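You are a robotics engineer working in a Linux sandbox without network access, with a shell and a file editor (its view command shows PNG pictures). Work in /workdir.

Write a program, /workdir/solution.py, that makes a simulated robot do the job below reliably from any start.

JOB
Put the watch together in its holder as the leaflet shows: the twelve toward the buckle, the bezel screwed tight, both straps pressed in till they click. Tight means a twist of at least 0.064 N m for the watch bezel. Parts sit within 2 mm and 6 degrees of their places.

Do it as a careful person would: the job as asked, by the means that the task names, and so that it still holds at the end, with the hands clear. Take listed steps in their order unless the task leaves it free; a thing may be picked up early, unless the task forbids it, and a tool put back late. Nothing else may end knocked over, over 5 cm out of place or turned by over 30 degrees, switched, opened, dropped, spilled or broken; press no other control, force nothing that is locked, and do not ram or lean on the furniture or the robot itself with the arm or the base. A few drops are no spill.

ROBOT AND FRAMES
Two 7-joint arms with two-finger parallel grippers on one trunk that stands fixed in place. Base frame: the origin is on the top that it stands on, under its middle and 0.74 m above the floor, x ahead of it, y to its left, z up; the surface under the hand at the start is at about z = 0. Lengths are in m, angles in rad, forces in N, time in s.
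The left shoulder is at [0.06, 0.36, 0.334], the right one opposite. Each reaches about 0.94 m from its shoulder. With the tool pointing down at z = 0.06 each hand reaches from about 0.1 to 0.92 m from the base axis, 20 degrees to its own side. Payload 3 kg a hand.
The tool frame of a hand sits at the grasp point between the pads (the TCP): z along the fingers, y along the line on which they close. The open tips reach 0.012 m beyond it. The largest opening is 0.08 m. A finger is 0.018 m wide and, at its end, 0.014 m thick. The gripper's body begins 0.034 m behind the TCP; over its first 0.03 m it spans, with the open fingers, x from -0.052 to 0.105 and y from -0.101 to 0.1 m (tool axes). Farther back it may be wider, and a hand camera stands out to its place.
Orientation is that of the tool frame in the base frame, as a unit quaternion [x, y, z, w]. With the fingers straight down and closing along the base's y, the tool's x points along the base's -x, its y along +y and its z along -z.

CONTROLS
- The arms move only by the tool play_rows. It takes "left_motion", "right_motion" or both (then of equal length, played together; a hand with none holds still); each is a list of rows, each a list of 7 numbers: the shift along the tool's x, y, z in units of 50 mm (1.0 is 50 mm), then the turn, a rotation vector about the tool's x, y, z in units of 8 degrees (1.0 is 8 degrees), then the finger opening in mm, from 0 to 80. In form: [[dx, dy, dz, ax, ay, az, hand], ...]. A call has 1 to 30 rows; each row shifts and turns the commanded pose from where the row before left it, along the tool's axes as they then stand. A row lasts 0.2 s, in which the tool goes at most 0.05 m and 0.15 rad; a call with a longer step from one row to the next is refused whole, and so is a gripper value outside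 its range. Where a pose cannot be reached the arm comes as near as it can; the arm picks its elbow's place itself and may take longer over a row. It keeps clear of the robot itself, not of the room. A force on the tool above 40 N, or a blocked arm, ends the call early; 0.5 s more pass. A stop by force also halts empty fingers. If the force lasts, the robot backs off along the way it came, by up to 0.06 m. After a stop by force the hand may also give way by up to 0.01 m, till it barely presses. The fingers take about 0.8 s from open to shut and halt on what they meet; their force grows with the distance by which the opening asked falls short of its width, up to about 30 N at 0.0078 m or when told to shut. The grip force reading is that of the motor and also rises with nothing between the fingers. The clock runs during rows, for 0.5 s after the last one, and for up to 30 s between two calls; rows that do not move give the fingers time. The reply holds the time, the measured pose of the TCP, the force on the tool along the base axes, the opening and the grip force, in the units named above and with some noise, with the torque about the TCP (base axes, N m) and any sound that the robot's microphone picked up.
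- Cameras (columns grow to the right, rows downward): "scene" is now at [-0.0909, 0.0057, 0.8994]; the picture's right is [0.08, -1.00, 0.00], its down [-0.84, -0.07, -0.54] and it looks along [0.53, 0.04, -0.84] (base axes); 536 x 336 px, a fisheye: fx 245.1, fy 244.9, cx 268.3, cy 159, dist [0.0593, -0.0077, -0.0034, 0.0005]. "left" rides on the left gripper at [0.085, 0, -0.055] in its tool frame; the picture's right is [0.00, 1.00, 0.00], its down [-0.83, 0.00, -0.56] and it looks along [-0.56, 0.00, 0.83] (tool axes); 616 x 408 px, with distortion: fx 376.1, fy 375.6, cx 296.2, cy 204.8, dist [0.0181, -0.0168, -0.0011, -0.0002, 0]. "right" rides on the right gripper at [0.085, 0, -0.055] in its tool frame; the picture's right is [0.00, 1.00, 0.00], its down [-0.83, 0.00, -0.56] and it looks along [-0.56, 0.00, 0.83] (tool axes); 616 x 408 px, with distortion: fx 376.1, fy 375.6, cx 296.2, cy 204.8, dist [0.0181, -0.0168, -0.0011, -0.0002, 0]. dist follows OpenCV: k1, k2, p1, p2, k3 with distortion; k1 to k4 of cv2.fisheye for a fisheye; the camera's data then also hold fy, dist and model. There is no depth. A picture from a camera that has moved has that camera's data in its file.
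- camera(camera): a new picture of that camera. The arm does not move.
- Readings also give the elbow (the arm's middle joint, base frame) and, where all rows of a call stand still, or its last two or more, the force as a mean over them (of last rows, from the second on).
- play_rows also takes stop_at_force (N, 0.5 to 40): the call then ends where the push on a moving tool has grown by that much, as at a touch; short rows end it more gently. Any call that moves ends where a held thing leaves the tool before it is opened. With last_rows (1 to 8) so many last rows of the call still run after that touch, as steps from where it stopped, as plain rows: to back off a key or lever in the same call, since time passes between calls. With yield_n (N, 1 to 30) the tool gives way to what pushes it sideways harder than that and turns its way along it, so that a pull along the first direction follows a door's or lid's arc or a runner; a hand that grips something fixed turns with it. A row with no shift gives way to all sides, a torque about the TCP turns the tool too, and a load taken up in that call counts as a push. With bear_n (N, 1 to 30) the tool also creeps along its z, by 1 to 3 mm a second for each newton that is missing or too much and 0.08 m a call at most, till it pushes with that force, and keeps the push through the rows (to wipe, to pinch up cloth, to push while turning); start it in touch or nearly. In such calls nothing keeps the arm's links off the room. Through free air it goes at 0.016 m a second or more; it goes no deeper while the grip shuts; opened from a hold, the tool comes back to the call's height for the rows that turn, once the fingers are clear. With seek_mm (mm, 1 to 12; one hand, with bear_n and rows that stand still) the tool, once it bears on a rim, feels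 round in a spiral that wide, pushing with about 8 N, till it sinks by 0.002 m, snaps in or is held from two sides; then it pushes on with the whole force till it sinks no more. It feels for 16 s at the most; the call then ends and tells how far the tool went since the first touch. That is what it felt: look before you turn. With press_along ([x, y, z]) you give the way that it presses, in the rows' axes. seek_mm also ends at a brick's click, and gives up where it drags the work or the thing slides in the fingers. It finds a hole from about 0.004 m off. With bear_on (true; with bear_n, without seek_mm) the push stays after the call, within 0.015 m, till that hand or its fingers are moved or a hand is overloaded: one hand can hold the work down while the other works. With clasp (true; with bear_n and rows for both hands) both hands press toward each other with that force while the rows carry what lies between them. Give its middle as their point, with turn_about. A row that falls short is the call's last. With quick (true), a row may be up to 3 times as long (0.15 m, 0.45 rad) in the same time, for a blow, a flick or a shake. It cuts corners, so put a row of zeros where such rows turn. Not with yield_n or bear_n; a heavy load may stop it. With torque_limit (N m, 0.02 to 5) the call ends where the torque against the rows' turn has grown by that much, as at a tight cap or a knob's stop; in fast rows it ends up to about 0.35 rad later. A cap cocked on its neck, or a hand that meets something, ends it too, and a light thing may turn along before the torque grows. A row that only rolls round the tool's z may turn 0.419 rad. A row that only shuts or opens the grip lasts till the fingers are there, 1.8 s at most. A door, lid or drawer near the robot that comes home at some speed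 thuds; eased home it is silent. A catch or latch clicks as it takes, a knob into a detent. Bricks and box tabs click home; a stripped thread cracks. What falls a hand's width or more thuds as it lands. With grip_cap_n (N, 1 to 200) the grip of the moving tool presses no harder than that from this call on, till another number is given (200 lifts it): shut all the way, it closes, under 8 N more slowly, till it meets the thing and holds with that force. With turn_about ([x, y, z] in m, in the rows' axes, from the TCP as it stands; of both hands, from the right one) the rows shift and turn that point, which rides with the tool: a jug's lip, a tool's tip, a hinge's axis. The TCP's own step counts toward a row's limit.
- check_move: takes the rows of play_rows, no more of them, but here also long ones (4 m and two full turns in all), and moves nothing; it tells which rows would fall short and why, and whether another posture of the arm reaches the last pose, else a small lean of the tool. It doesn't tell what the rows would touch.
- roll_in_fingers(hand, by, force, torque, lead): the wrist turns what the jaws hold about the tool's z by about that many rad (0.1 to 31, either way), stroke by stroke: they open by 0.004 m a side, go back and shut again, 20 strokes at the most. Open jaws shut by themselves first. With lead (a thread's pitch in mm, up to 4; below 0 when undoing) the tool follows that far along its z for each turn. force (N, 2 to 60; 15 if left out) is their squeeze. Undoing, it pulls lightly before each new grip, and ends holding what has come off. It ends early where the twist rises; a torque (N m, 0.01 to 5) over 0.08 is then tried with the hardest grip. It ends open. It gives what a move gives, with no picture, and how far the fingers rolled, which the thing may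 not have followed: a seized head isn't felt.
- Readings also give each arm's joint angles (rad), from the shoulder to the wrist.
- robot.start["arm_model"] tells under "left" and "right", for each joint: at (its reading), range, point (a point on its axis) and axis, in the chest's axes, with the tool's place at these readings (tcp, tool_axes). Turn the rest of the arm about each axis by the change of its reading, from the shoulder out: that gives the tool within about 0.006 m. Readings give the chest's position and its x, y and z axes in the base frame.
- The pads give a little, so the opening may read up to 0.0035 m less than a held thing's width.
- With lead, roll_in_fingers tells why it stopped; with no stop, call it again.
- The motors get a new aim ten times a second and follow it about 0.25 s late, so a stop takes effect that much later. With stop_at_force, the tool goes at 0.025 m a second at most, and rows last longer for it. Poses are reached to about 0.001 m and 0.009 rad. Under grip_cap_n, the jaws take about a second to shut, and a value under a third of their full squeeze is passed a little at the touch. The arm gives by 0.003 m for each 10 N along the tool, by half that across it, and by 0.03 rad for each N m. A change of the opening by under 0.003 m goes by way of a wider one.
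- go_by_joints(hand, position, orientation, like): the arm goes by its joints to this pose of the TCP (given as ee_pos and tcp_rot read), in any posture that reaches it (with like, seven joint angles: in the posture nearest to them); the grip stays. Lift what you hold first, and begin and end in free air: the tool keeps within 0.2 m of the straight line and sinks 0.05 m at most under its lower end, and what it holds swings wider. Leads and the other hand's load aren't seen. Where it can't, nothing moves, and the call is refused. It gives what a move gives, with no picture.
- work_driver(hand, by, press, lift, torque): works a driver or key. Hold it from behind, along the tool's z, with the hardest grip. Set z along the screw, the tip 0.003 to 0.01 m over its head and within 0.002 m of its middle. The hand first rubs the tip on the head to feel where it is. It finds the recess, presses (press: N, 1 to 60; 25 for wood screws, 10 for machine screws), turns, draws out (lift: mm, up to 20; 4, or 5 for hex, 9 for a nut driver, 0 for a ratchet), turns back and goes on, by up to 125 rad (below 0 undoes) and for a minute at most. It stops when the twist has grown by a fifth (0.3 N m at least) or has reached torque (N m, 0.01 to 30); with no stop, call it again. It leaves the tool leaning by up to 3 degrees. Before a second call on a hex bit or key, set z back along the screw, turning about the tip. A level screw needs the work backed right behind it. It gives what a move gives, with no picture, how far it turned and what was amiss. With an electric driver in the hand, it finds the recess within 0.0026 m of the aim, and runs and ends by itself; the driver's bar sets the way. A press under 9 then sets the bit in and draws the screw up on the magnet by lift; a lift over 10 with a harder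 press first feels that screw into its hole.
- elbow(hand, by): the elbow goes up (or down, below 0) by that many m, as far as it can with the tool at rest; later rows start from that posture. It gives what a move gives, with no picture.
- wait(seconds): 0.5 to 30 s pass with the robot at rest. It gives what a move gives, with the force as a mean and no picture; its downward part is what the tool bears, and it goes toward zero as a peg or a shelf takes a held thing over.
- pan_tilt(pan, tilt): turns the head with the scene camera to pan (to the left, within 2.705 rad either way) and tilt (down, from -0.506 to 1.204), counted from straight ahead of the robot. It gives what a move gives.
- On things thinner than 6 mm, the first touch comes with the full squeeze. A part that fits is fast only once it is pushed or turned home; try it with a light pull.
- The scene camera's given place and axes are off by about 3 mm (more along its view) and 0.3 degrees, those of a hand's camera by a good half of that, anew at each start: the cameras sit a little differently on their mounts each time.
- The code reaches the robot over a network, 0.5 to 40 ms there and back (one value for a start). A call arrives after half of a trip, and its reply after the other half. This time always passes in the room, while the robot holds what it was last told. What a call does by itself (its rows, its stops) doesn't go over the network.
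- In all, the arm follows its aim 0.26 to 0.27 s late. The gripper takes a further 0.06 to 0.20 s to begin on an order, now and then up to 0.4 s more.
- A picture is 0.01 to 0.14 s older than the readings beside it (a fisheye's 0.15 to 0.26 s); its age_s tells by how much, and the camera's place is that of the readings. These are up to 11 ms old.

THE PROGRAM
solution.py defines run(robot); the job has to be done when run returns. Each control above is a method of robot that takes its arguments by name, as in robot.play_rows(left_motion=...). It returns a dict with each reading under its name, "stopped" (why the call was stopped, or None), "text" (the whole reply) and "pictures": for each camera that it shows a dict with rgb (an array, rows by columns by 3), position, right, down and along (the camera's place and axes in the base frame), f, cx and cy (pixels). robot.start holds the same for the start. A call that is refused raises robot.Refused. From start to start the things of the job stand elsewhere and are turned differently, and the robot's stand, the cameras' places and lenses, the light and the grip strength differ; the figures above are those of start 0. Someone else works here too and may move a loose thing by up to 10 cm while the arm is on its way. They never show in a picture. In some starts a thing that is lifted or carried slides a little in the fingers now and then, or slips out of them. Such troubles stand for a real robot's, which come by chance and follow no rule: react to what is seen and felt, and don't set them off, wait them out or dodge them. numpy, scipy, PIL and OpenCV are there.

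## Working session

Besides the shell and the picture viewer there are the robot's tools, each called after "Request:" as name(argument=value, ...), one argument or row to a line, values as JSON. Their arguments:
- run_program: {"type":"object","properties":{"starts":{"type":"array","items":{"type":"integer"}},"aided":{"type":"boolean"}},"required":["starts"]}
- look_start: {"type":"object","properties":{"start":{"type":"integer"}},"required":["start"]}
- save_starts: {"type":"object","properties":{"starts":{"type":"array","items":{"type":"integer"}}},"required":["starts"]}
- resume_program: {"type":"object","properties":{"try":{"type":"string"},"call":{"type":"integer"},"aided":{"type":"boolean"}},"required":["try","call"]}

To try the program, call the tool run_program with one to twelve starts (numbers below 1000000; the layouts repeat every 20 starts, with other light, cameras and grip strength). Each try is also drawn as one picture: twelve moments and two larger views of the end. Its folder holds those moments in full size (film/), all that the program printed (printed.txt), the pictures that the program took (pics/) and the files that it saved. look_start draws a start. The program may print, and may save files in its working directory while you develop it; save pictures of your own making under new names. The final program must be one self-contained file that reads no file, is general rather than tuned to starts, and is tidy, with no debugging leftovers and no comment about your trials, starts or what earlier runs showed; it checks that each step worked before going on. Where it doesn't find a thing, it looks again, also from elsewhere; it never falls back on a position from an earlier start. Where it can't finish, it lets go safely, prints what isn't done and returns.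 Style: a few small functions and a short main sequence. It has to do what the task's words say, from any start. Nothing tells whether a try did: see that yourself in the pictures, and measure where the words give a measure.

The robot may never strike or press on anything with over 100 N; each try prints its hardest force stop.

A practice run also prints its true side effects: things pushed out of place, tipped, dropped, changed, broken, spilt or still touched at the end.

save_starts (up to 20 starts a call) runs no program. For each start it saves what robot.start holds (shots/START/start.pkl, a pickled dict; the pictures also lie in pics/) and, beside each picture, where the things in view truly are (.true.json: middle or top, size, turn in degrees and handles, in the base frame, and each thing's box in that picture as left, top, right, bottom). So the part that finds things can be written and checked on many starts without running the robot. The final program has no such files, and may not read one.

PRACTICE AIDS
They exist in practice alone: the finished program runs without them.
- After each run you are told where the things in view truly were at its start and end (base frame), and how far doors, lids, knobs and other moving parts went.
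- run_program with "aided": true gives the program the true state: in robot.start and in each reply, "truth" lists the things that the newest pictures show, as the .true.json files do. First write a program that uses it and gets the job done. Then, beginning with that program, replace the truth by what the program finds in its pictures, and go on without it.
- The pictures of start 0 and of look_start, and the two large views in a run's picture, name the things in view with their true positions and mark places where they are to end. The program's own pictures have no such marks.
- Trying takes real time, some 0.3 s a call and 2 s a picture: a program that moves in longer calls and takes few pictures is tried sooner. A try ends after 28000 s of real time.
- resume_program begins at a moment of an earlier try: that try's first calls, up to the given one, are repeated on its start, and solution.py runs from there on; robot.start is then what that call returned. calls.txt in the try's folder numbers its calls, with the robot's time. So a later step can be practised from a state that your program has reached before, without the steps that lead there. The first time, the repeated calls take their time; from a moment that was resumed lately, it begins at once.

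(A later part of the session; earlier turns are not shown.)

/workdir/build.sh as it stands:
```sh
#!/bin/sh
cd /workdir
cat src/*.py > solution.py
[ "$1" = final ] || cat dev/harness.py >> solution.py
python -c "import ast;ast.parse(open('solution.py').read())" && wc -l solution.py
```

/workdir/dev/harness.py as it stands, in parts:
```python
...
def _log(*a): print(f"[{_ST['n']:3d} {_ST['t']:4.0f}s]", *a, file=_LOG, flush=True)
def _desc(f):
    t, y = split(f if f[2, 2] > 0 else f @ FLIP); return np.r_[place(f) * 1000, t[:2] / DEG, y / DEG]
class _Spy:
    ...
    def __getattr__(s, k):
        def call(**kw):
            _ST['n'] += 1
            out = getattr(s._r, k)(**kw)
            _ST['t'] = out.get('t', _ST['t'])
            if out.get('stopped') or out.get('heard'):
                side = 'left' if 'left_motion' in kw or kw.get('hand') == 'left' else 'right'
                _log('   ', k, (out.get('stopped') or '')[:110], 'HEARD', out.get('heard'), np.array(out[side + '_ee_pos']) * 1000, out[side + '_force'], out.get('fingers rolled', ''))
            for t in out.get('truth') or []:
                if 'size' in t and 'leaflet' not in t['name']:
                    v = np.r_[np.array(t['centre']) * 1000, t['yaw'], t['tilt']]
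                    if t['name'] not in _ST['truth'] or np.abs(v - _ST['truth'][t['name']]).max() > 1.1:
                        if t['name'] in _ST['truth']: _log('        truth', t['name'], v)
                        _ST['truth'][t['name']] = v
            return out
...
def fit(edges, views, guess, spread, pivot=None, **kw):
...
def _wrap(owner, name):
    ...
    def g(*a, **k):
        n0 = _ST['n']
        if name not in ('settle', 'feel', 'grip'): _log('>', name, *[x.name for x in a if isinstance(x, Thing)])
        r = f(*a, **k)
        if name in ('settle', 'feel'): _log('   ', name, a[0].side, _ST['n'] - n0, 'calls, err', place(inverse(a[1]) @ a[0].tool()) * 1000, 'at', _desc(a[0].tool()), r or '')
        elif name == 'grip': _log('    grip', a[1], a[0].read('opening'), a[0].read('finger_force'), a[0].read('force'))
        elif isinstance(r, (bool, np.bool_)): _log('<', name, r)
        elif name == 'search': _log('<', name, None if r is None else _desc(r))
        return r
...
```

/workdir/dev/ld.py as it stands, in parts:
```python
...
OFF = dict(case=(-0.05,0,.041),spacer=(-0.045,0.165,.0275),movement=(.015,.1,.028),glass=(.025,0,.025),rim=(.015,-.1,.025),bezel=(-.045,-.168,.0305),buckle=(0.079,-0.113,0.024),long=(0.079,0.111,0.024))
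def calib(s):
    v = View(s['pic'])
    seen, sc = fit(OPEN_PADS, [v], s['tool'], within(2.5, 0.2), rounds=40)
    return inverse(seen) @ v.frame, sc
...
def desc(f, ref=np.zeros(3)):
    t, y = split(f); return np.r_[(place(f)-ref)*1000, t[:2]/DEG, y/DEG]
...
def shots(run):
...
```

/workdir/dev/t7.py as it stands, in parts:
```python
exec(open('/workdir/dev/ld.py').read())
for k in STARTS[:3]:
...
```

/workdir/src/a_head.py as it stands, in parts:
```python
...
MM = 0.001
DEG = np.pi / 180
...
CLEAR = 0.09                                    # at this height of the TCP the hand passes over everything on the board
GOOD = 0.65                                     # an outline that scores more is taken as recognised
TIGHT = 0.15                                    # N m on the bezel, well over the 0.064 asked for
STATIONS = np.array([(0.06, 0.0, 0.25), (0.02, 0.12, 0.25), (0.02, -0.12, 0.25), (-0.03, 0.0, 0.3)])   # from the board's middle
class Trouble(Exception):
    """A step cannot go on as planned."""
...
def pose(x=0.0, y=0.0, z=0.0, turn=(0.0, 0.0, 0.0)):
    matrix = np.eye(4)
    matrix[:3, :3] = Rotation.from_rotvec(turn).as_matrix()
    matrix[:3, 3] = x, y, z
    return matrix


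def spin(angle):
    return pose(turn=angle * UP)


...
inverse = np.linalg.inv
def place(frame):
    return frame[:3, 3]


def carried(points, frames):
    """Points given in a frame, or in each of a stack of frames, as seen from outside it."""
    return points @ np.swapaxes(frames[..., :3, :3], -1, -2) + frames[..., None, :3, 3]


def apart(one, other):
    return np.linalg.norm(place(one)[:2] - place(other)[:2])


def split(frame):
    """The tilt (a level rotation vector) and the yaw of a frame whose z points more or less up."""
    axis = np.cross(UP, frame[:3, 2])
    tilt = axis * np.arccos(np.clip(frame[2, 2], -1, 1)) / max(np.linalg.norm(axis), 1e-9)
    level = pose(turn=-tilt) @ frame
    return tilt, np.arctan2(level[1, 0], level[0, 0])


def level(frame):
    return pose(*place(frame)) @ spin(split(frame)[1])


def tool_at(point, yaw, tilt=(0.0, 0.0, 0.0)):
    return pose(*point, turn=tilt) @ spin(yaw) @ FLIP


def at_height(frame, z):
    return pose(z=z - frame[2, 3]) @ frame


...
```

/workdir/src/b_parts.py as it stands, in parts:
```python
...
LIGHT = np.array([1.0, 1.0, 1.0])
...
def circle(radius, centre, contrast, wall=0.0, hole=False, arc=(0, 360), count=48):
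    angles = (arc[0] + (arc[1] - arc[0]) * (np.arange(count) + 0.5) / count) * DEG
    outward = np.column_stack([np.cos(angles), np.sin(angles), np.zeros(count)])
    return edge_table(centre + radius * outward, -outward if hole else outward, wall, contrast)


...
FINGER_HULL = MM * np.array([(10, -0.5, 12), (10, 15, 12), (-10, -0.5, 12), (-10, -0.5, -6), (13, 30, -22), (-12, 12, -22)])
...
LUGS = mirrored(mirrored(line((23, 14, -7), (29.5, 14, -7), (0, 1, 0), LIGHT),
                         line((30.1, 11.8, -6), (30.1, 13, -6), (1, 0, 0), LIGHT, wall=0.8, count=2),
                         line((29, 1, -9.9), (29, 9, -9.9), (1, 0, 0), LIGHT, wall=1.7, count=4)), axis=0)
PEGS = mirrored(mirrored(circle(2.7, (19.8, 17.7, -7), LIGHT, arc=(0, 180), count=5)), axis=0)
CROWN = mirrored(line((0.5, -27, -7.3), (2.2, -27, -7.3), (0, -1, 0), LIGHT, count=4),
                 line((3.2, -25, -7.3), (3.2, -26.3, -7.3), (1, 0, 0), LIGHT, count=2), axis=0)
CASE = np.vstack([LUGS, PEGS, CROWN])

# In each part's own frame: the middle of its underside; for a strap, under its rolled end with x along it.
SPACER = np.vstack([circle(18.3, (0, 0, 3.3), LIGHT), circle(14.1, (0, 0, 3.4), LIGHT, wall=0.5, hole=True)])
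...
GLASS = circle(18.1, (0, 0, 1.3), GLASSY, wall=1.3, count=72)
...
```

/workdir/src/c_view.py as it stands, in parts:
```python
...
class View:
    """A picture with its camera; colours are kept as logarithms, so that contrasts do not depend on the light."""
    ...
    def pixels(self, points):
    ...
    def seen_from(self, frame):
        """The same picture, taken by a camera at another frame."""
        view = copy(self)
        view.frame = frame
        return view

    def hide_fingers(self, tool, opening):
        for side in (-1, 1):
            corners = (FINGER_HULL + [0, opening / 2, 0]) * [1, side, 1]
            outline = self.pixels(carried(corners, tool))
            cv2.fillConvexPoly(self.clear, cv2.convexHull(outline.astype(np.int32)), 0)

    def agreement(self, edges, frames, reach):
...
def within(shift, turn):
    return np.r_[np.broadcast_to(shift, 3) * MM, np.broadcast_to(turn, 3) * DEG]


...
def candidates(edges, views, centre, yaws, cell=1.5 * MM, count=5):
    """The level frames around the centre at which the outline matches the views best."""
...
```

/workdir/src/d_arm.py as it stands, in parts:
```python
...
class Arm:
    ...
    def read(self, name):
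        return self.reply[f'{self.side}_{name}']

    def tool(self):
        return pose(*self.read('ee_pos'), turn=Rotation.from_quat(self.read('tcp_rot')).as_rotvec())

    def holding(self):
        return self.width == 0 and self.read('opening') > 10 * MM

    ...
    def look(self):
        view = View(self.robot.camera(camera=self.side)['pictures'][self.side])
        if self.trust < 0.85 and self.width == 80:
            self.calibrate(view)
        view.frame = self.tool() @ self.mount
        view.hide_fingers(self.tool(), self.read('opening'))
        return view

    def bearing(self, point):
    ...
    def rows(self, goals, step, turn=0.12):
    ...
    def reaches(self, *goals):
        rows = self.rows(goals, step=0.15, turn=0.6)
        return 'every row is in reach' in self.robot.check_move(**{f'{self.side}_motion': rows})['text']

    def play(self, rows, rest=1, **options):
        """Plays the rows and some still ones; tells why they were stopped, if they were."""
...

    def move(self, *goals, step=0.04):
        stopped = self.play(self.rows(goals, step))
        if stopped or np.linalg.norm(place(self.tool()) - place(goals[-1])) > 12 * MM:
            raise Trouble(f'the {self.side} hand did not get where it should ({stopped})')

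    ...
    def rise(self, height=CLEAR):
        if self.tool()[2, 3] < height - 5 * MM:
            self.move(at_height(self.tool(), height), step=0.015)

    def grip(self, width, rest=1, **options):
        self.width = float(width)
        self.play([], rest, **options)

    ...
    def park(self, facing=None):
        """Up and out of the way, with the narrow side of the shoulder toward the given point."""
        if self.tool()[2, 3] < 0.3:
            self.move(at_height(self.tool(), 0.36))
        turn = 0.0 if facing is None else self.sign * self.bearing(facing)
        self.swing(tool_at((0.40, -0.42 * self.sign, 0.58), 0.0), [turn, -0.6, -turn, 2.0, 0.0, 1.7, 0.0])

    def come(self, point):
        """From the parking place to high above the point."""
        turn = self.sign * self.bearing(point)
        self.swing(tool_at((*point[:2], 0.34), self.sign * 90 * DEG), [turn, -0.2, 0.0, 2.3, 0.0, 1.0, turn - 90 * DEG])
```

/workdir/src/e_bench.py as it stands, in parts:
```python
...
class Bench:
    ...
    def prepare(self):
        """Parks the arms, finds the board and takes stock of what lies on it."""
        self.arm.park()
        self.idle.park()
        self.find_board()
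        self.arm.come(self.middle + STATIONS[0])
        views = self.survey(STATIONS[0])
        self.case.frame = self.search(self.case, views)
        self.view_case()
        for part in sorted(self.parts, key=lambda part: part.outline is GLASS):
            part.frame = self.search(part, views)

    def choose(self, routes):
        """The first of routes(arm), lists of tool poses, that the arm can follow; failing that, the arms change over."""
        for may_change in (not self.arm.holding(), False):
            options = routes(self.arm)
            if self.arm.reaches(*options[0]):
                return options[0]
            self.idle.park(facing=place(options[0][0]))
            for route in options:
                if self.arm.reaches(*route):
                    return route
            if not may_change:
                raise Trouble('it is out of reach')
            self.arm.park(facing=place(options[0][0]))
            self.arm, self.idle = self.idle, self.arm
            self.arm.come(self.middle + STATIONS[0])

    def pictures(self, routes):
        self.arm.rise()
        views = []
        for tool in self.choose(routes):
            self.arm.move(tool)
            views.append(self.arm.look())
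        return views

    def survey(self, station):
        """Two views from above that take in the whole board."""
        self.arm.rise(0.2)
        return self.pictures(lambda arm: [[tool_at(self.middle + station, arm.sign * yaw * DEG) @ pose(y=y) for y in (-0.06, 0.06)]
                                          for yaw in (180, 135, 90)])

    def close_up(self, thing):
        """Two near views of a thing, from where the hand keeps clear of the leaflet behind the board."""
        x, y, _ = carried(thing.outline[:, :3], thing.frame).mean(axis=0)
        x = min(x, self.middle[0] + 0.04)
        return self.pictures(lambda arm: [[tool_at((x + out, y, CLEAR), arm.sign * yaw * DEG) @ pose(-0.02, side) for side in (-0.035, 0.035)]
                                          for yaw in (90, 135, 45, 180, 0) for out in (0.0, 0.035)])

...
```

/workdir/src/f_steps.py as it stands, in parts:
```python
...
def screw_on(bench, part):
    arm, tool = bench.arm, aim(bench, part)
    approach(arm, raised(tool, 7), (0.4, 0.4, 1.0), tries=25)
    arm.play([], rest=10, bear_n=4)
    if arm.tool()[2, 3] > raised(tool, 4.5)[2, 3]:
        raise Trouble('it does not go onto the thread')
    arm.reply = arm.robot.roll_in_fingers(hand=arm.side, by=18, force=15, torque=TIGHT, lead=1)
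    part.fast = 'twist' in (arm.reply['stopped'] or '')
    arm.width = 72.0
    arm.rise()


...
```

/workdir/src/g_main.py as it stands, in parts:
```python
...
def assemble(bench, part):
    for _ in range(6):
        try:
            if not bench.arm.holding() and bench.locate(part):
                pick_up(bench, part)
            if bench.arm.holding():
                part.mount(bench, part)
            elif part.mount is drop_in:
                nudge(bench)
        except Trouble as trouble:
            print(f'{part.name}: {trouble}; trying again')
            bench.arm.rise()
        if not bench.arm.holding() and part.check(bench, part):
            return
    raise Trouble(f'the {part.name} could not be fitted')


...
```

```bash
cd /workdir && python - <<'EOF'
import re
def sub(path, old, new):
    s = open(path).read()
    assert s.count(old) == 1, (path, old, s.count(old))
    open(path, 'w').write(s.replace(old, new))

sub('src/a_head.py', "GOOD = 0.65 ", "ROOM = 0.33                                     # nearer to its shoulder an arm folds up and moves less truly\nGOOD = 0.65 ")

sub('src/c_view.py', '''    def hide_fingers(self, tool, opening):
        for side in (-1, 1):
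            corners = (FINGER_HULL + [0, opening / 2, 0]) * [1, side, 1]
            outline = self.pixels(carried(corners, tool))
            cv2.fillConvexPoly(self.clear, cv2.convexHull(outline.astype(np.int32)), 0)
''', '''    def without(self, points):
        """The same picture, blind to all that lies within the hull of these points."""
        view = copy(self)
        view.clear = cv2.fillConvexPoly(self.clear.copy(), cv2.convexHull(self.pixels(points).astype(np.int32)), 0)
        return view
''')
sub('src/d_arm.py', '''        view.frame = self.tool() @ self.mount
        view.hide_fingers(self.tool(), self.read('opening'))
        return view
''', '''        finger = FINGER_HULL + [0, self.read('opening') / 2, 0]
        return view.seen_from(self.mount).without(finger).without(finger * [1, -1, 1]).seen_from(self.tool() @ self.mount)

    def room(self, route):
        return min(ROOM, *(np.linalg.norm(place(tool)[:2] - self.shoulder) for tool in route))
''')
sub('src/d_arm.py', '''    def move(self, *goals, step=0.04):
        stopped = self.play(self.rows(goals, step))
''', '''    def move(self, *goals, step=0.04):
        stopped = self.play(self.rows(goals, min(step, 0.015) if self.holding() else step))
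''')
sub('src/b_parts.py', "CASE = np.vstack([LUGS, PEGS, CROWN])\n", "CASE = np.vstack([LUGS, PEGS, CROWN])\nHEAD = circle(23, (0, 0, 2), LIGHT)[:, :3]      # the bezel's top, which hides some of the above\n")

s = open('src/e_bench.py').read()
a, b = s.index('    def choose(self, routes):'), s.index('    def pictures(self, routes):')
s = s[:a] + '''    def choose(self, routes):
        """The first of routes(arm), lists of tool poses, that an arm can follow. The arms change over if the idle one does better."""
        arms = [self.arm] if self.arm.holding() else [self.arm, self.idle]
        for arm in sorted(arms, key=lambda arm: -arm.room(routes(arm)[0])):
            options = routes(arm)
            if arm is self.idle:
                self.arm.park(facing=self.middle)
                self.arm, self.idle = self.idle, self.arm
                arm.come(self.middle + STATIONS[0])
            if arm.reaches(*options[0]):
                return options[0]
            self.idle.park(facing=place(options[0][0]))
            for route in options:
                if arm.reaches(*route):
                    return route
        raise Trouble('it is out of reach')

''' + s[b:]
a = s.index('    def close_up(self, thing):')
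s = s[:a] + '''    def close_up(self, thing, frame):
        """Two near views of a thing, with the hand clear of the leaflet behind the board and whatever it holds kept level."""
        x, y, z = carried(thing.outline[:, :3], frame).mean(axis=0)

        def routes(arm):
            attitude = pose(*-place(arm.tool())) @ arm.tool() if arm.holding() else tool_at((0, 0, 0), arm.sign * 90 * DEG)
            centres = [pose(min(x + out, self.middle[0] + 0.025), y, z) @ spin(arm.sign * turn * DEG) @ attitude
                       for turn in (0, 45, -45, 90, -90) for out in (0.0, 0.03, 0.06)]
            return [[at_height(centre @ pose(-0.02, side, z - CLEAR), CLEAR) for side in (-0.05, 0.05)] for centre in centres]
        return self.pictures(routes)

    def search(self, thing, views):
        """Where the thing may be, the best match first. The glass looks like any pale disc, so the other parts' stands are left out."""
        taken = [self.case.frame] if thing.mount is drop_in else []
        if thing.outline is GLASS:
            taken += [self.case.frame @ part.home for part in self.parts if part is not thing and part.home is not None]
        yaws = [split(self.case.frame)[1]] if thing.round else np.arange(0, 360, 10) * DEG
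        if thing is self.case and thing.frame is not None:
            yaws = split(thing.frame)[1] + np.arange(-60, 61, 10) * DEG
        fits = [fit(thing.outline, views, guess, within((2, 2, 4), (8, 8, 0 if thing.round else 6)), rounds=16, count=120)
                for guess in candidates(thing.outline, views, self.middle, yaws, count=8)]
        return [frame for frame, quality in sorted(fits, key=lambda found: -found[1])
                if quality > 0.35 and all(apart(frame, other) > 12 * MM for other in taken)]

    def confirm(self, thing, guess):
        """Looks closely; if the thing is there, notes its exact frame and gives the views."""
        views = self.close_up(thing, guess)
        upright = thing is self.case
        if upright:
            guess = level(guess)
        unhidden = [view.without(carried(HEAD, guess)) for view in views] if upright else views
        for shift, turn in ((2.5, 4), (7, 15)):
            tilt = 0 if upright else turn
            frame, quality = fit(thing.outline, unhidden, guess, within(shift, (tilt, tilt, 0 if thing.round else turn)))
            if quality > GOOD:
                thing.frame = frame
                return views
        return None

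    def locate(self, thing):
        """Looks where the thing was, else searches from one station after the other; gives the near views, if it is found."""
        if thing.frame is not None and (views := self.confirm(thing, thing.frame)):
            return views
        tried = []
        for station in STATIONS:
            for guess in self.search(thing, self.survey(station))[:2]:
                if all(apart(guess, other) > 5 * MM for other in tried):
                    tried.append(guess)
                    if views := self.confirm(thing, guess):
                        return views
        return None

    def view_case(self):
        views = self.locate(self.case)
        if not views:
            raise Trouble('the case is not in sight')
        return views
'''
s = s.replace('''        self.case.frame = self.search(self.case, views)
        self.view_case()
        for part in sorted(self.parts, key=lambda part: part.outline is GLASS):
            part.frame = self.search(part, views)
''', '''        self.case.frame = next(iter(self.search(self.case, views)), None)
        self.view_case()
        for part in sorted(self.parts, key=lambda part: part.outline is GLASS):
            for frame in self.search(part, views)[:1]:
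                part.frame, part.home = frame, inverse(self.case.frame) @ frame
''')
open('src/e_bench.py', 'w').write(s)

sub('src/f_steps.py', '''    arm.reply = arm.robot.roll_in_fingers(hand=arm.side, by=18, force=15, torque=TIGHT, lead=1)
    part.fast = 'twist' in (arm.reply['stopped'] or '')
    arm.width = 72.0
    arm.rise()
''', '''    arm.grip(70)
    for _ in range(7):
        arm.move(tool_at((*place(bench.case.frame)[:2], arm.tool()[2, 3]), (arm.sign + 1) * 90 * DEG))
        arm.reply = arm.robot.roll_in_fingers(hand=arm.side, by=3, force=15, torque=TIGHT, lead=1)
        if arm.reply['stopped']:
            break
    part.fast = 'twist' in (arm.reply['stopped'] or '')
    arm.rise()
''')

s = open('dev/harness.py').read()
s = s.replace("            if out.get('stopped') or out.get('heard'):", "            if out.get('stopped') or out.get('heard') or k == 'roll_in_fingers':")
s = s.replace("out.get('fingers rolled', ''))", "out.get('fingers rolled', ''), np.array(out[side + '_joint angles']))")
s = s.replace("elif name == 'search': _log('<', name, None if r is None else _desc(r))", "elif name == 'search': _log('<', name, *[_desc(x) for x in r[:2]])")
s = s.replace("a[0].read('finger_force'), a[0].read('force'))", "a[0].read('finger_force'), a[0].read('force'), a[0].side, np.array(a[0].read('joint angles')))")
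open('dev/harness.py', 'w').write(s)
s = open('dev/ld.py').read()
s = s.replace("def calib(s):", '''def _hide(self, tool, opening):
    f = FINGER_HULL + [0, opening / 2, 0]
    self.clear = self.without(carried(f, tool)).without(carried(f * [1, -1, 1], tool)).clear
View.hide_fingers = _hide
def calib(s):''')
open('dev/ld.py', 'w').write(s)
EOF
cd dev && cat > t14.py <<'EOF'
from ld import *
for run, B in (('023_start28',(238,100)),('023_start100',(238,0))):
    S, view = shots(run)
    for s in S:
        if s.get('fit')=='CASE' and s['n']<176:
            V=[view(i) for i in s['views']]
            g=level(s['guess'])
            f,q=fit(CASE,[v.without(carried(HEAD,g)) for v in V],g,within(2.5,(0,0,4)))
            print(s['n'], desc(s['frame'])[[0,1,2,5]], round(s['q'],2), '  masked', desc(f)[[0,1,2,5]], round(q,2))
EOF
python t14.py
```

```text
15 [238.15  99.89  40.89 -89.96] 0.9   masked [238.16  99.97  40.77 -89.96] 0.94
33 [238.01  99.97  40.7  -90.04] 0.9   masked [238.   100.01  40.67 -90.03] 0.94
44 [238.1   99.74  40.96 -90.01] 0.91   masked [238.1   99.8   40.92 -89.99] 0.94
62 [237.93  99.99  40.52 -90.03] 0.9   masked [237.9  100.02  40.43 -89.98] 0.94
72 [238.16  99.99  40.92 -89.91] 0.9   masked [238.15 100.    40.89 -89.91] 0.94
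88 [238.07  99.78  41.07 -90.01] 0.91   masked [238.08  99.84  41.04 -90.02] 0.94
99 [238.04 100.09  41.18 -89.92] 0.91   masked [238.04 100.12  41.17 -89.94] 0.95
115 [238.26 100.09  40.92 -90.02] 0.9   masked [238.24 100.11  40.88 -89.97] 0.95
126 [238.11 100.02  41.1  -89.97] 0.91   masked [238.11 100.06  41.09 -90.  ] 0.94
148 [237.89  99.74  41.3  -90.04] 0.91   masked [237.9   99.8   41.23 -90.08] 0.94
159 [238.21  99.88  40.78 -90.46] 0.65   masked [238.26  99.94  40.59 -90.56] 0.9
174 [238.38  99.61  41.28 -90.5 ] 0.48   masked [238.44  99.64  41.11 -90.57] 0.63
174 [238.38  99.61  41.27 -90.5 ] 0.48   masked [238.44  99.64  41.11 -90.57] 0.63
15 [238.06   0.19  40.54 -90.12] 0.91   masked [238.06   0.17  40.5  -90.09] 0.95
30 [238.07   0.12  40.73 -90.09] 0.9   masked [238.09   0.18  40.65 -90.12] 0.93
42 [238.06   0.2   40.8  -90.11] 0.91   masked [238.06   0.21  40.76 -90.1 ] 0.94
59 [238.19  -0.03  40.92 -90.17] 0.92   masked [238.22   0.02  40.87 -90.23] 0.95
69 [238.07   0.41  40.59 -90.08] 0.91   masked [238.07   0.41  40.53 -90.08] 0.94
86 [238.17   0.19  40.94 -90.16] 0.91   masked [238.18   0.22  40.86 -90.18] 0.94
97 [238.18   0.22  40.77 -90.05] 0.9   masked [238.18   0.2   40.72 -90.08] 0.94
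112 [238.14  -0.06  41.13 -90.07] 0.91   masked [238.13  -0.04  41.09 -90.04] 0.94
123 [238.14   0.15  40.91 -90.14] 0.91   masked [238.14   0.17  40.85 -90.14] 0.95
149 [238.28   0.04  41.   -90.01] 0.94   masked [238.28   0.14  40.86 -90.04] 0.96
```

```bash
cd /workdir && python - <<'EOF'
def sub(path, old, new):
    s = open(path).read()
    assert s.count(old) == 1, (path, old, s.count(old))
    open(path, 'w').write(s.replace(old, new))
sub('src/f_steps.py', '''    arm.grip(70)
    for _ in range(7):
        arm.move(tool_at((*place(bench.case.frame)[:2], arm.tool()[2, 3]), (arm.sign + 1) * 90 * DEG))
        arm.reply = arm.robot.roll_in_fingers(hand=arm.side, by=3, force=15, torque=TIGHT, lead=1)
        if arm.reply['stopped']:
            break
''', '''    for _ in range(9):
        arm.reply, arm.width = arm.robot.roll_in_fingers(hand=arm.side, by=2.2, force=15, torque=TIGHT, lead=1), 70.0
        if arm.reply['stopped']:
            break
        arm.move(tool_at((*place(bench.case.frame)[:2], arm.tool()[2, 3]), (arm.sign * 90 + 60) * DEG))
''')
sub('src/g_main.py', "for _ in range(6):", "for _ in range(4):")
EOF
./build.sh
```

```text
829 solution.py
```

Request:
run_program(
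  starts=[108,120],
  aided=true,
)

```text
start 108: the program ran to its end; ended at 149 s after 121 calls; force stops 1, the hardest at 40 N; side effects: none; picture: runs/025_start108/film.png
truly, at the start (base frame, m): watch movement middle [0.303, 0.2, 0.026], turned -115.0 degrees; watch bezel middle [0.243, -0.068, 0.027], turned -90.0 degrees; buckle strap middle [0.367, -0.013, 0.024], turned -90.0 degrees; long watch strap middle [0.367, 0.211, 0.023], turned -90.0 degrees; watch leaflet middle [0.552, 0.184, 0.133], turned -89.0 degrees; watch board middle [0.288, 0.1, 0.018], turned -90.0 degrees; open watch case middle [0.236, 0.1, 0.035], turned -90.0 degrees; pink polishing cloth middle [0.341, -0.384, 0.04]; cloth basket middle [0.423, -0.4, 0.04], turned -90.0 degrees
truly, at the end (base frame, m): watch movement middle [0.297, 0.082, 0.019], turned -121.0 degrees; watch bezel middle [0.243, -0.068, 0.027], turned -90.0 degrees; buckle strap middle [0.367, -0.013, 0.024], turned -90.0 degrees; long watch strap middle [0.367, 0.211, 0.023], turned -90.0 degrees
movement: it slipped out of the fingers; trying again
movement: the right hand did not get where it should (stopped in row 9 (right hand): the force on the tool passed its limit at 40 N (the readings are from after the stop); the commanded pose is now the measured one); trying again
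movement: something is in the way of the fingers; trying again
Stopped: the movement could not be fitted. Not done: movement, dial rim, glass, bezel, buckle strap, long strap.
calls 121 robot s 149 real s 287

start 120: the program ran to its end; ended at 369 s after 256 calls; force stops 0; side effects: none; picture: runs/025_start120/film.png
truly, at the start (base frame, m): watch movement middle [0.303, 0.1, 0.026], turned -115.0 degrees; watch bezel middle [0.243, -0.168, 0.027], turned -90.0 degrees; buckle strap middle [0.367, -0.113, 0.024], turned -90.0 degrees; long watch strap middle [0.367, 0.111, 0.023], turned -90.0 degrees; watch leaflet middle [0.549, -0.047, 0.133], turned -81.0 degrees; cloth basket middle [0.423, -0.5, 0.04], turned -90.0 degrees; purple display cloth middle [0.487, -0.548, 0.034]
truly, at the end (base frame, m): watch movement middle [0.238, 0.0, 0.034], turned -89.0 degrees; dial rim middle [0.238, 0.0, 0.038], turned -89.0 degrees; watch glass middle [0.238, 0.0, 0.04], turned -88.0 degrees; watch bezel middle [0.238, 0.0, 0.04], turned -93.0 degrees; buckle strap middle [0.238, -0.07, 0.034], turned -90.0 degrees; long watch strap middle [0.237, 0.078, 0.033], turned -89.0 degrees
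The watch is together.
calls 256 robot s 369 real s 698
```

```bash
cd /workdir && sed -n '30,200p' runs/025_start108/log.txt | cut -c1-230
```

```text
[ 37   61s]         truth movement spacer ring [ 184.  119.   81. -101.    0.]
[ 38   61s]   fit CASE [238.   99.7  41.    0.    0.  -89.9] q=0.94 moved [-0.1 -0.1 -0. ] [ 0.  0.  0.] q0=0.94
[ 38   61s]   fit SPACER IN HAND q=0.32 moved [ 0.8  0.1  1.1] [ 0.4 -4.2  0. ] q0=0.26
[ 39   63s]         truth movement spacer ring [ 238.  100.   54. -101.    0.]
[ 39   63s]     settle right 0 calls, err [-0.3 -0.7  0.4] at [238.2  99.6  63.2   0.   -0.2  90. ] 
[ 40   64s]         truth movement spacer ring [ 237.  100.   48. -101.    1.]
[ 40   64s]     settle right 0 calls, err [-0.5  0.7  0.3] at [236.8  99.8  57.3  -0.5  -0.2  90.5] 
[ 41   66s]         truth movement spacer ring [ 239.  101.   46. -101.    1.]
[ 41   66s]     feel right 1 calls, err [-0.9 -1.2 -0.9] at [238.7 100.2  55.5  -0.6  -0.1  90. ] 
[ 42   66s]         truth movement spacer ring [ 237.   99.   46. -101.    1.]
[ 42   66s]     settle right 1 calls, err [ 0.2  0.4 -0.7] at [237.1  99.1  55.3  -0.6  -0.1  90. ] 
[ 43   67s]         truth movement spacer ring [ 238.  100.   34. -102.    0.]
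[ 43   67s]     grip 46.0 0.0456 0.0 [0.5, 0.0, -0.3] right [ 1.2  0.4  0.   2.4 -0.   0.4 -0.4]
[ 44   69s] > looks_seated spacer ring
[ 49   71s]   fit CASE [238.2  99.8  40.9   0.    0.  -89.8] q=0.94 moved [ 0.2  0.1 -0.1] [ 0.  0.  0.] q0=0.94
[ 49   71s]   fit SPACER_INSET [237.8  99.8  30.4  -2.6   2.7 -89.8] q=0.58 moved [-0.4 -0.  -1.5] [-2.6  2.7  0. ] q0=0.48
[ 49   71s] < looks_seated True
[ 54   75s]   fit DIAL [ 303.   200.4   22.2    0.4    0.2 -114.4] q=0.95 moved [ 1.4  0.   1.4] [-0.7 -2.   0.5] q0=0.52
[ 54   75s] > pick_up movement
[ 57   79s]     feel right 1 calls, err [-0.8 -0.6  2. ] at [ 303.9  200.9   33.1    0.2    0.3   65.7] 
[ 60   82s]     settle right 3 calls, err [-0.3  0.4  0.1] at [ 302.8  200.8   35.1    0.2    0.3   65.7] 
[ 61   84s]     grip 0 0.036 2.8 [0.9, -0.4, 0.1] right [ 1.2  0.7 -0.1  2.   0.1  0.5 -0. ]
[ 62   86s]         truth watch movement [ 304.  201.   83. -115.    0.]
[ 62   86s] > drop_in movement
[ 64   89s]     play_rows stopped in row 9 (right hand): the held thing left the tool; the commanded pose is now the measured one HEARD None [ 286.9   96.6   86.9] [0.7, 0.0, 0.3]  [ 1.2  0.3 -0.1  2.4  0.1  0.4 -0.1]
[ 64   89s]         truth watch movement [ 297.   82.   19. -120.   38.]
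[ 64   89s] > drop_in movement
[ 67   90s]         truth watch glass [301.  91.  21. -68.  40.]
[ 69   91s]   fit CASE [238.2 100.   40.7   0.    0.  -89.8] q=0.92 moved [-0.   0.2 -0.3] [ 0.  0. -0.] q0=0.91
[ 69   91s]   fit DIAL IN HAND q=-0.00 moved [-0.2 -0.  -0.2] [ 0.1  0.2 -0. ] q0=0.00
[ 71   94s]     settle right 1 calls, err [ 0.4 -0.5  0.9] at [238.4 100.   62.3  -0.2  -0.   90.2] 
[ 73   96s]     settle right 1 calls, err [ 0.  -0.2  0.4] at [238.1 100.4  56.8  -0.2  -0.   90.2] 
[ 74   98s]     feel right 1 calls, err [ 0.  -0.2 -0.7] at [238.1 100.4  54.9  -0.2  -0.   90.2] 
[ 74   98s]     settle right 0 calls, err [ 0.  -0.2 -0.7] at [238.1 100.4  54.9  -0.2  -0.   90.2] 
[ 75   99s]     grip 46.0 0.0465 0.0 [0.0, -1.3, -0.6] right [ 1.2  0.4  0.   2.4 -0.   0.4 -0.4]
[ 76  100s] > looks_seated movement
[ 81  103s]   fit CASE [238.1  99.7  41.    0.    0.  -89.9] q=0.94 moved [-0.  -0.3  0.4] [ 0.   0.  -0.1] q0=0.93
[ 81  103s]   fit DIAL_INSET [237.8 100.5  29.8  -2.5  -3.5 -94.1] q=0.29 moved [-0.3  0.8 -2.2] [-2.4 -3.6 -4.1] q0=0.18
[ 81  103s] < looks_seated False
[ 86  106s]   fit DIAL [ 300.1  196.7   23.6   -2.7   -4.5 -117.4] q=0.03 moved [-2.8 -3.7  1.4] [-3.  -4.7 -3. ] q0=-0.00
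[ 86  106s]   fit DIAL [ 296.2  202.3   19.5  -17.3   22.5 -124.5] q=0.08 moved [-6.8  1.8 -2.6] [-19.7  20.8  -9.8] q0=-0.00
[ 86  106s] > survey
[ 92  114s] > search movement
[ 92  114s] < search [ 297.3   82.6   16.2   27.1  -24.7 -123.3] [303.2   0.2  20.    0.6  -0.4 171.5]
[ 97  124s]   fit DIAL [ 297.7   82.9   16.1   26.9  -25.6 -122.8] q=0.90 moved [ 0.5  0.2 -0.1] [-0.3 -1.1  0.2] q0=0.87
[ 97  124s] > pick_up movement
[ 99  127s]     play_rows stopped in row 9 (right hand): the force on the tool passed its limit at 40 N (the readings are from after the HEARD None [ 295.1   76.6   47.6] [2.4, -1.2, 1.1]  [ 1.5  0.5 -0.4  2.5 -0.3 -0.1  0.4]
[100  128s] > looks_seated movement
[105  132s]   fit CASE [237.9 100.3  40.8   0.    0.  -89.8] q=0.93 moved [-0.2  0.5 -0.2] [ 0.   0.   0.1] q0=0.88
[105  132s]   fit DIAL_INSET [237.4 101.1  29.6  -2.6  -3.3 -92.8] q=0.28 moved [-0.5  0.9 -2.3] [-2.5 -3.4 -3. ] q0=0.17
[105  132s] < looks_seated False
[110  135s]   fit DIAL [ 297.4   82.6   16.4   26.7  -25.8 -123.1] q=0.92 moved [-0.3 -0.3  0.3] [-0.1 -0.  -0.3] q0=0.90
[110  135s] > pick_up movement
[113  139s]     play_rows stopped in row 2 (right hand): the force on the tool changed by as much as was asked; the commanded pose now l HEARD None [ 294.9   81.3   47.5] [0.2, 0.6, 1.1]  [ 1.5  0.5 -0.5  2.5 -0.4 -0.1  0.6]
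[113  139s]     feel right 1 calls, err [ -7.7  -2.2 -17.3] at [294.9  81.3  47.5  11.4 -15.6  55.5] True
[114  140s] > looks_seated movement
[119  144s]   fit CASE [238.   99.7  41.1   0.    0.  -89.9] q=0.93 moved [ 0.1 -0.6  0.3] [ 0.   0.  -0.1] q0=0.86
[119  144s]   fit DIAL_INSET [237.4 100.3  30.   -2.9  -2.7 -93.9] q=0.28 moved [-0.6  0.6 -2.1] [-2.8 -2.8 -3.9] q0=0.18
[119  144s] < looks_seated False
```

View /workdir/runs/025_start108/film.png

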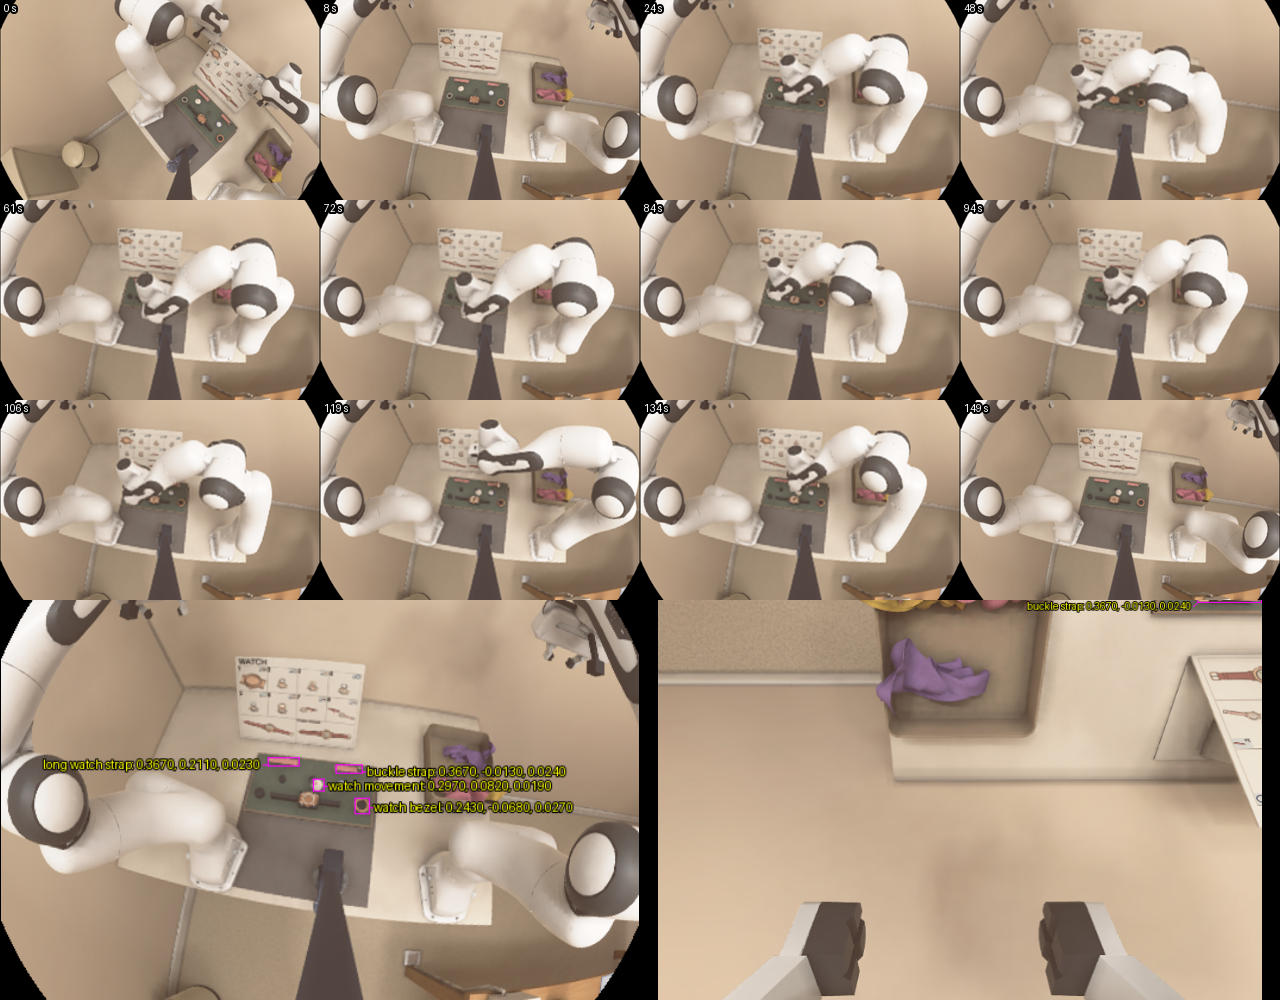

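```bash
cd /workdir && awk '/pick_up bezel/{f=1} f' runs/025_start120/log.txt | cut -c1-230
```

```text
[150  181s] > pick_up bezel
[153  184s]     feel left 1 calls, err [ 2.9 -0.9  0.2] at [ 242.1 -165.5   37.5   -0.4   -0.2  -90. ] 
[154  185s]     settle left 1 calls, err [ 0.7 -0.5  0.4] at [ 242.5 -167.7   37.3   -0.4   -0.2  -90. ] 
[155  186s]     grip 0 0.0469 13.4 [0.3, 0.1, -0.5] left [ 1.1  0.6  0.1  2.2 -0.2  0.4 -0.2]
[156  189s]         truth watch bezel [ 242. -168.   80.  -90.    0.]
[156  189s] > screw_on bezel
[158  192s]         truth watch bezel [183. -20.  78. -95.   0.]
[160  194s]         truth watch bezel [282. -19.  77. -95.   0.]
[161  194s]   fit CASE [238.4  -0.2  40.9   0.    0.  -89.9] q=0.94 moved [ 0.4 -0.2 -0. ] [ 0.  0. -0.] q0=0.93
[161  194s]   fit BEZEL IN HAND q=0.36 moved [ 1.1 -0.3  0.6] [-0.3  2.   0. ] q0=0.20
[162  196s]         truth watch bezel [239.   0.  53. -95.   1.]
[162  196s]     settle left 0 calls, err [-0.8  0.7 -0.9] at [238.8  -0.5  64.9   0.6  -0.2 -89.8] 
[163  198s]         truth watch bezel [239.   1.  45. -95.   1.]
[167  201s]     settle left 4 calls, err [ 0.3 -0.2  0.1] at [237.9   0.6  57.9   0.6  -0.2 -89.8] 
[168  204s]         truth watch bezel [238.   0.  42. -95.   0.]
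[169  212s]     roll_in_fingers  HEARD None [236.8  -1.   51.8] [-0.4, 0.2, 0.0] 2.199 [ 0.3  0.3  0.6  2.6 -0.8  0.3 -2.1]
[169  212s]         truth watch bezel [238.  -1.  42. 138.   0.]
[171  226s]     roll_in_fingers  HEARD None [238.4  -0.9  51. ] [-0.1, -0.8, 0.0] 2.199 [ 0.4  0.3  0.5  2.7 -0.7  0.3 -1.1]
[171  226s]         truth watch bezel [238.  -1.  41.  12.   0.]
[173  239s]     roll_in_fingers  HEARD None [237.1  -1.1  50.8] [0.5, -0.6, -0.2] 2.199 [ 0.4  0.3  0.5  2.7 -0.7  0.3 -1.1]
[173  239s]         truth watch bezel [ 238.   -1.   41. -114.    0.]
[175  252s]     roll_in_fingers  HEARD None [ 238.3    0.4   50.5] [-0.4, -0.7, -0.5] 2.199 [ 0.4  0.3  0.6  2.7 -0.7  0.3 -1.1]
[175  252s]         truth watch bezel [ 238.    0.   41.  120.    0.]
[177  265s]     roll_in_fingers  HEARD None [ 238.3    0.7   50.3] [0.0, -0.7, 0.6] 2.199 [ 0.4  0.3  0.6  2.7 -0.7  0.3 -1.1]
[177  265s]         truth watch bezel [238.   1.  40.  -6.   0.]
[179  286s]     roll_in_fingers the twist at the wrist rose to the torque asked for HEARD None [ 238.     0.5   50.1] [0.0, 0.0, -0.1] 1.466 [ 0.5  0.3  0.5  2.7 -0.6  0.2 -0.8]
[179  286s]         truth watch movement [238.   1.  34. -89.   0.]
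[179  286s]         truth watch glass [238.   0.  40. -88.   0.]
[179  286s]         truth watch bezel [238.   1.  40. -93.   0.]
[180  287s] > looks_seated bezel
[185  291s]   fit CASE [238.1   0.7  41.1   0.    0.  -89.1] q=0.89 moved [-0.3  0.9  0.2] [ 0.   0.   0.8] q0=0.71
[185  291s]   fit BEZEL_INSET [238.1   0.4  35.2   0.8   0.2 -89.1] q=0.68 moved [ 0.1 -0.3 -0.9] [ 0.8  0.2  0. ] q0=0.61
[185  291s] < looks_seated True
[190  294s]   fit BUCKLE_STRAP [367.1 -67.9  20.4  -0.5   0.4 -90.1] q=0.91 moved [ 0.4 -0.3 -0.2] [ 0.2 -1.8 -0.2] q0=0.88
[190  294s] > pick_up buckle strap
[193  298s]     feel left 1 calls, err [ 0.3 -0.1 -0.6] at [364.4 -91.5  31.5  -0.3 -11.6 -90.1] 
[193  298s]     settle left 0 calls, err [ 0.3 -0.1 -0.6] at [364.4 -91.5  31.5  -0.3 -11.6 -90.1] 
[194  299s]         truth buckle strap [ 367. -113.   24.  -89.    4.]
[194  299s]     grip 0 0.02 17.6 [-0.8, 0.6, -0.5] left [ 0.7  0.6  0.2  2.2 -0.8  0.4  0.1]
[195  302s]         truth buckle strap [ 367. -112.   83.  -89.    4.]
[195  302s] > press_in buckle strap
[197  305s]         truth buckle strap [176. -43.  84. -89.   4.]
[199  307s]         truth buckle strap [277. -39.  83. -89.   4.]
[200  307s]   fit CASE [238.5   0.3  40.6   0.    0.  -89.3] q=0.88 moved [ 0.5 -0.4 -0.5] [ 0.   0.  -0.2] q0=0.85
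[200  307s]   fit BUCKLE_STRAP IN HAND q=0.86 moved [-1.1 -1.2  0.1] [ 3.  -2.4 -1.7] q0=0.72
[201  310s]         truth buckle strap [238. -70.  46. -89.   3.]
[202  311s]     settle left 1 calls, err [-0.6  0.  -0.3] at [236.4 -48.8  55.8   2.8 -14.8 -91. ] 
[203  312s]         truth buckle strap [239. -70.  42. -90.   3.]
[203  312s]     settle left 0 calls, err [-0.3  0.4 -0.7] at [236.7 -48.5  50.3   2.8 -14.8 -91. ] 
[204  314s]         truth buckle strap [238. -70.  37. -89.   3.]
[205  315s]     settle left 1 calls, err [-0.5  0.2  0.5] at [236.8 -48.6  45.6   3.  -15.3 -90.6] 
[206  317s]     play_rows stopped in row 7 (left hand): the force on the tool changed by as much as was asked; the commanded pose now li HEARD snap [236.  -47.9  40.5] [-1.5, -1.2, 0.4]  [ 0.9  0.4  0.2  2.5 -1.   0.4  0.5]
[206  317s]         truth buckle strap [238. -69.  34. -90.   1.]
[206  317s]     feel left 1 calls, err [ 0.4  0.3 -3. ] at [236.  -47.9  40.5   2.8 -15.  -90.9] True
[207  318s]     grip 30 0.0299 0.1 [0.6, -0.4, 0.4] left [ 0.9  0.4  0.2  2.5 -1.   0.4  0.5]
[208  319s] > looks_seated buckle strap
[213  322s]   fit CASE [237.9   0.4  40.6   0.    0.  -89.2] q=0.85 moved [-0.6  0.1  0.1] [ 0.   0.   0.2] q0=0.78
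[213  322s]   fit BUCKLE_STRAP [237.9 -23.1  30.6  -0.   -0.4 -89.2] q=0.78 moved [-0.4  1.8 -0.1] [-0.  -0.4 -0.1] q0=0.52
[213  322s] < looks_seated True
[218  325s]   fit LONG_STRAP [ 366.9   57.9   21.     0.1    0.3   90.1] q=0.94 moved [ 0.4  0.9  0.3] [-1.8 -4.6  0.4] q0=0.81
[218  325s] > pick_up long strap
[221  328s]     feel left 1 calls, err [ 2.4 -0.3 -0.1] at [364.1  84.3  31.3   0.3 -11.8 -89.9] 
[223  330s]     settle left 2 calls, err [-0.3 -0.1 -0.2] at [364.3  81.6  31.4   0.3 -11.8 -89.9] 
[224  332s]         truth long watch strap [366. 111.  24. -91.   3.]
[224  332s]     grip 0 0.0202 18.0 [0.2, -0.6, 0.5] left [ 0.7  0.4 -0.1  2.6 -1.3  0.1  0.3]
[225  334s]         truth long watch strap [367. 111.  84. -91.   3.]
[225  334s] > press_in long strap
[227  338s]         truth long watch strap [174.  11.  82. -91.   3.]
[229  340s]         truth long watch strap [274.  10.  84. -91.   3.]
[230  340s]   fit CASE [238.6   0.5  40.7   0.    0.  -89.4] q=0.84 moved [ 0.7  0.1  0. ] [ 0.   0.  -0.3] q0=0.73
[230  340s]   fit LONG_STRAP IN HAND q=0.94 moved [-0.2 -0.8 -1.4] [ 1.7 -1.7  0.7] q0=0.69
[231  343s]         truth long watch strap [237.  79.  49. -89.   1.]
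[231  343s]     settle left 0 calls, err [-0.6 -0.8 -0. ] at [235.2  48.8  55.1   1.7 -13.5 -88.5] 
[232  344s]         truth long watch strap [238.  80.  43. -89.   1.]
[233  345s]     settle left 1 calls, err [ 0.4 -0.2  0.3] at [235.8  49.8  49.    1.8 -13.6 -88.5] 
[234  346s]         truth long watch strap [237.  79.  41. -89.   1.]
[241  353s]         truth long watch strap [237.  80.  39. -89.   1.]
[246  357s]     settle left 12 calls, err [ 0.1 -0.  -0.3] at [235.8  49.5  46.1   2.4 -14.  -88.6] 
[247  359s]     play_rows stopped in row 6 (left hand): the force on the tool changed by as much as was asked; the commanded pose now li HEARD snap [ 236.2   48.2   40.5] [-0.1, 0.6, 1.4]  [ 0.8  0.3  0.2  2.7 -1.3  0.3  0.7]
[247  359s]         truth long watch strap [238.  78.  34. -89.   1.]
[247  359s]     feel left 1 calls, err [-1.1  1.  -3.1] at [236.2  48.2  40.5   1.7 -13.7 -88.5] True
[248  360s]     grip 30 0.03 0.0 [-0.3, -0.2, -0.2] left [ 0.8  0.3  0.2  2.7 -1.3  0.3  0.7]
[249  362s] > looks_seated long strap
[254  365s]   fit CASE [237.8   0.1  41.3   0.    0.  -89.8] q=0.74 moved [-0.9 -0.4  0.6] [ 0.   0.  -0.3] q0=0.44
[254  365s]   fit LONG_STRAP [ 237.5   26.2   31.2    0.     0.5   91.2] q=0.77 moved [-0.2  0.8 -0.1] [ 0.   0.5  1. ] q0=0.55
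[254  365s] < looks_seated True
```

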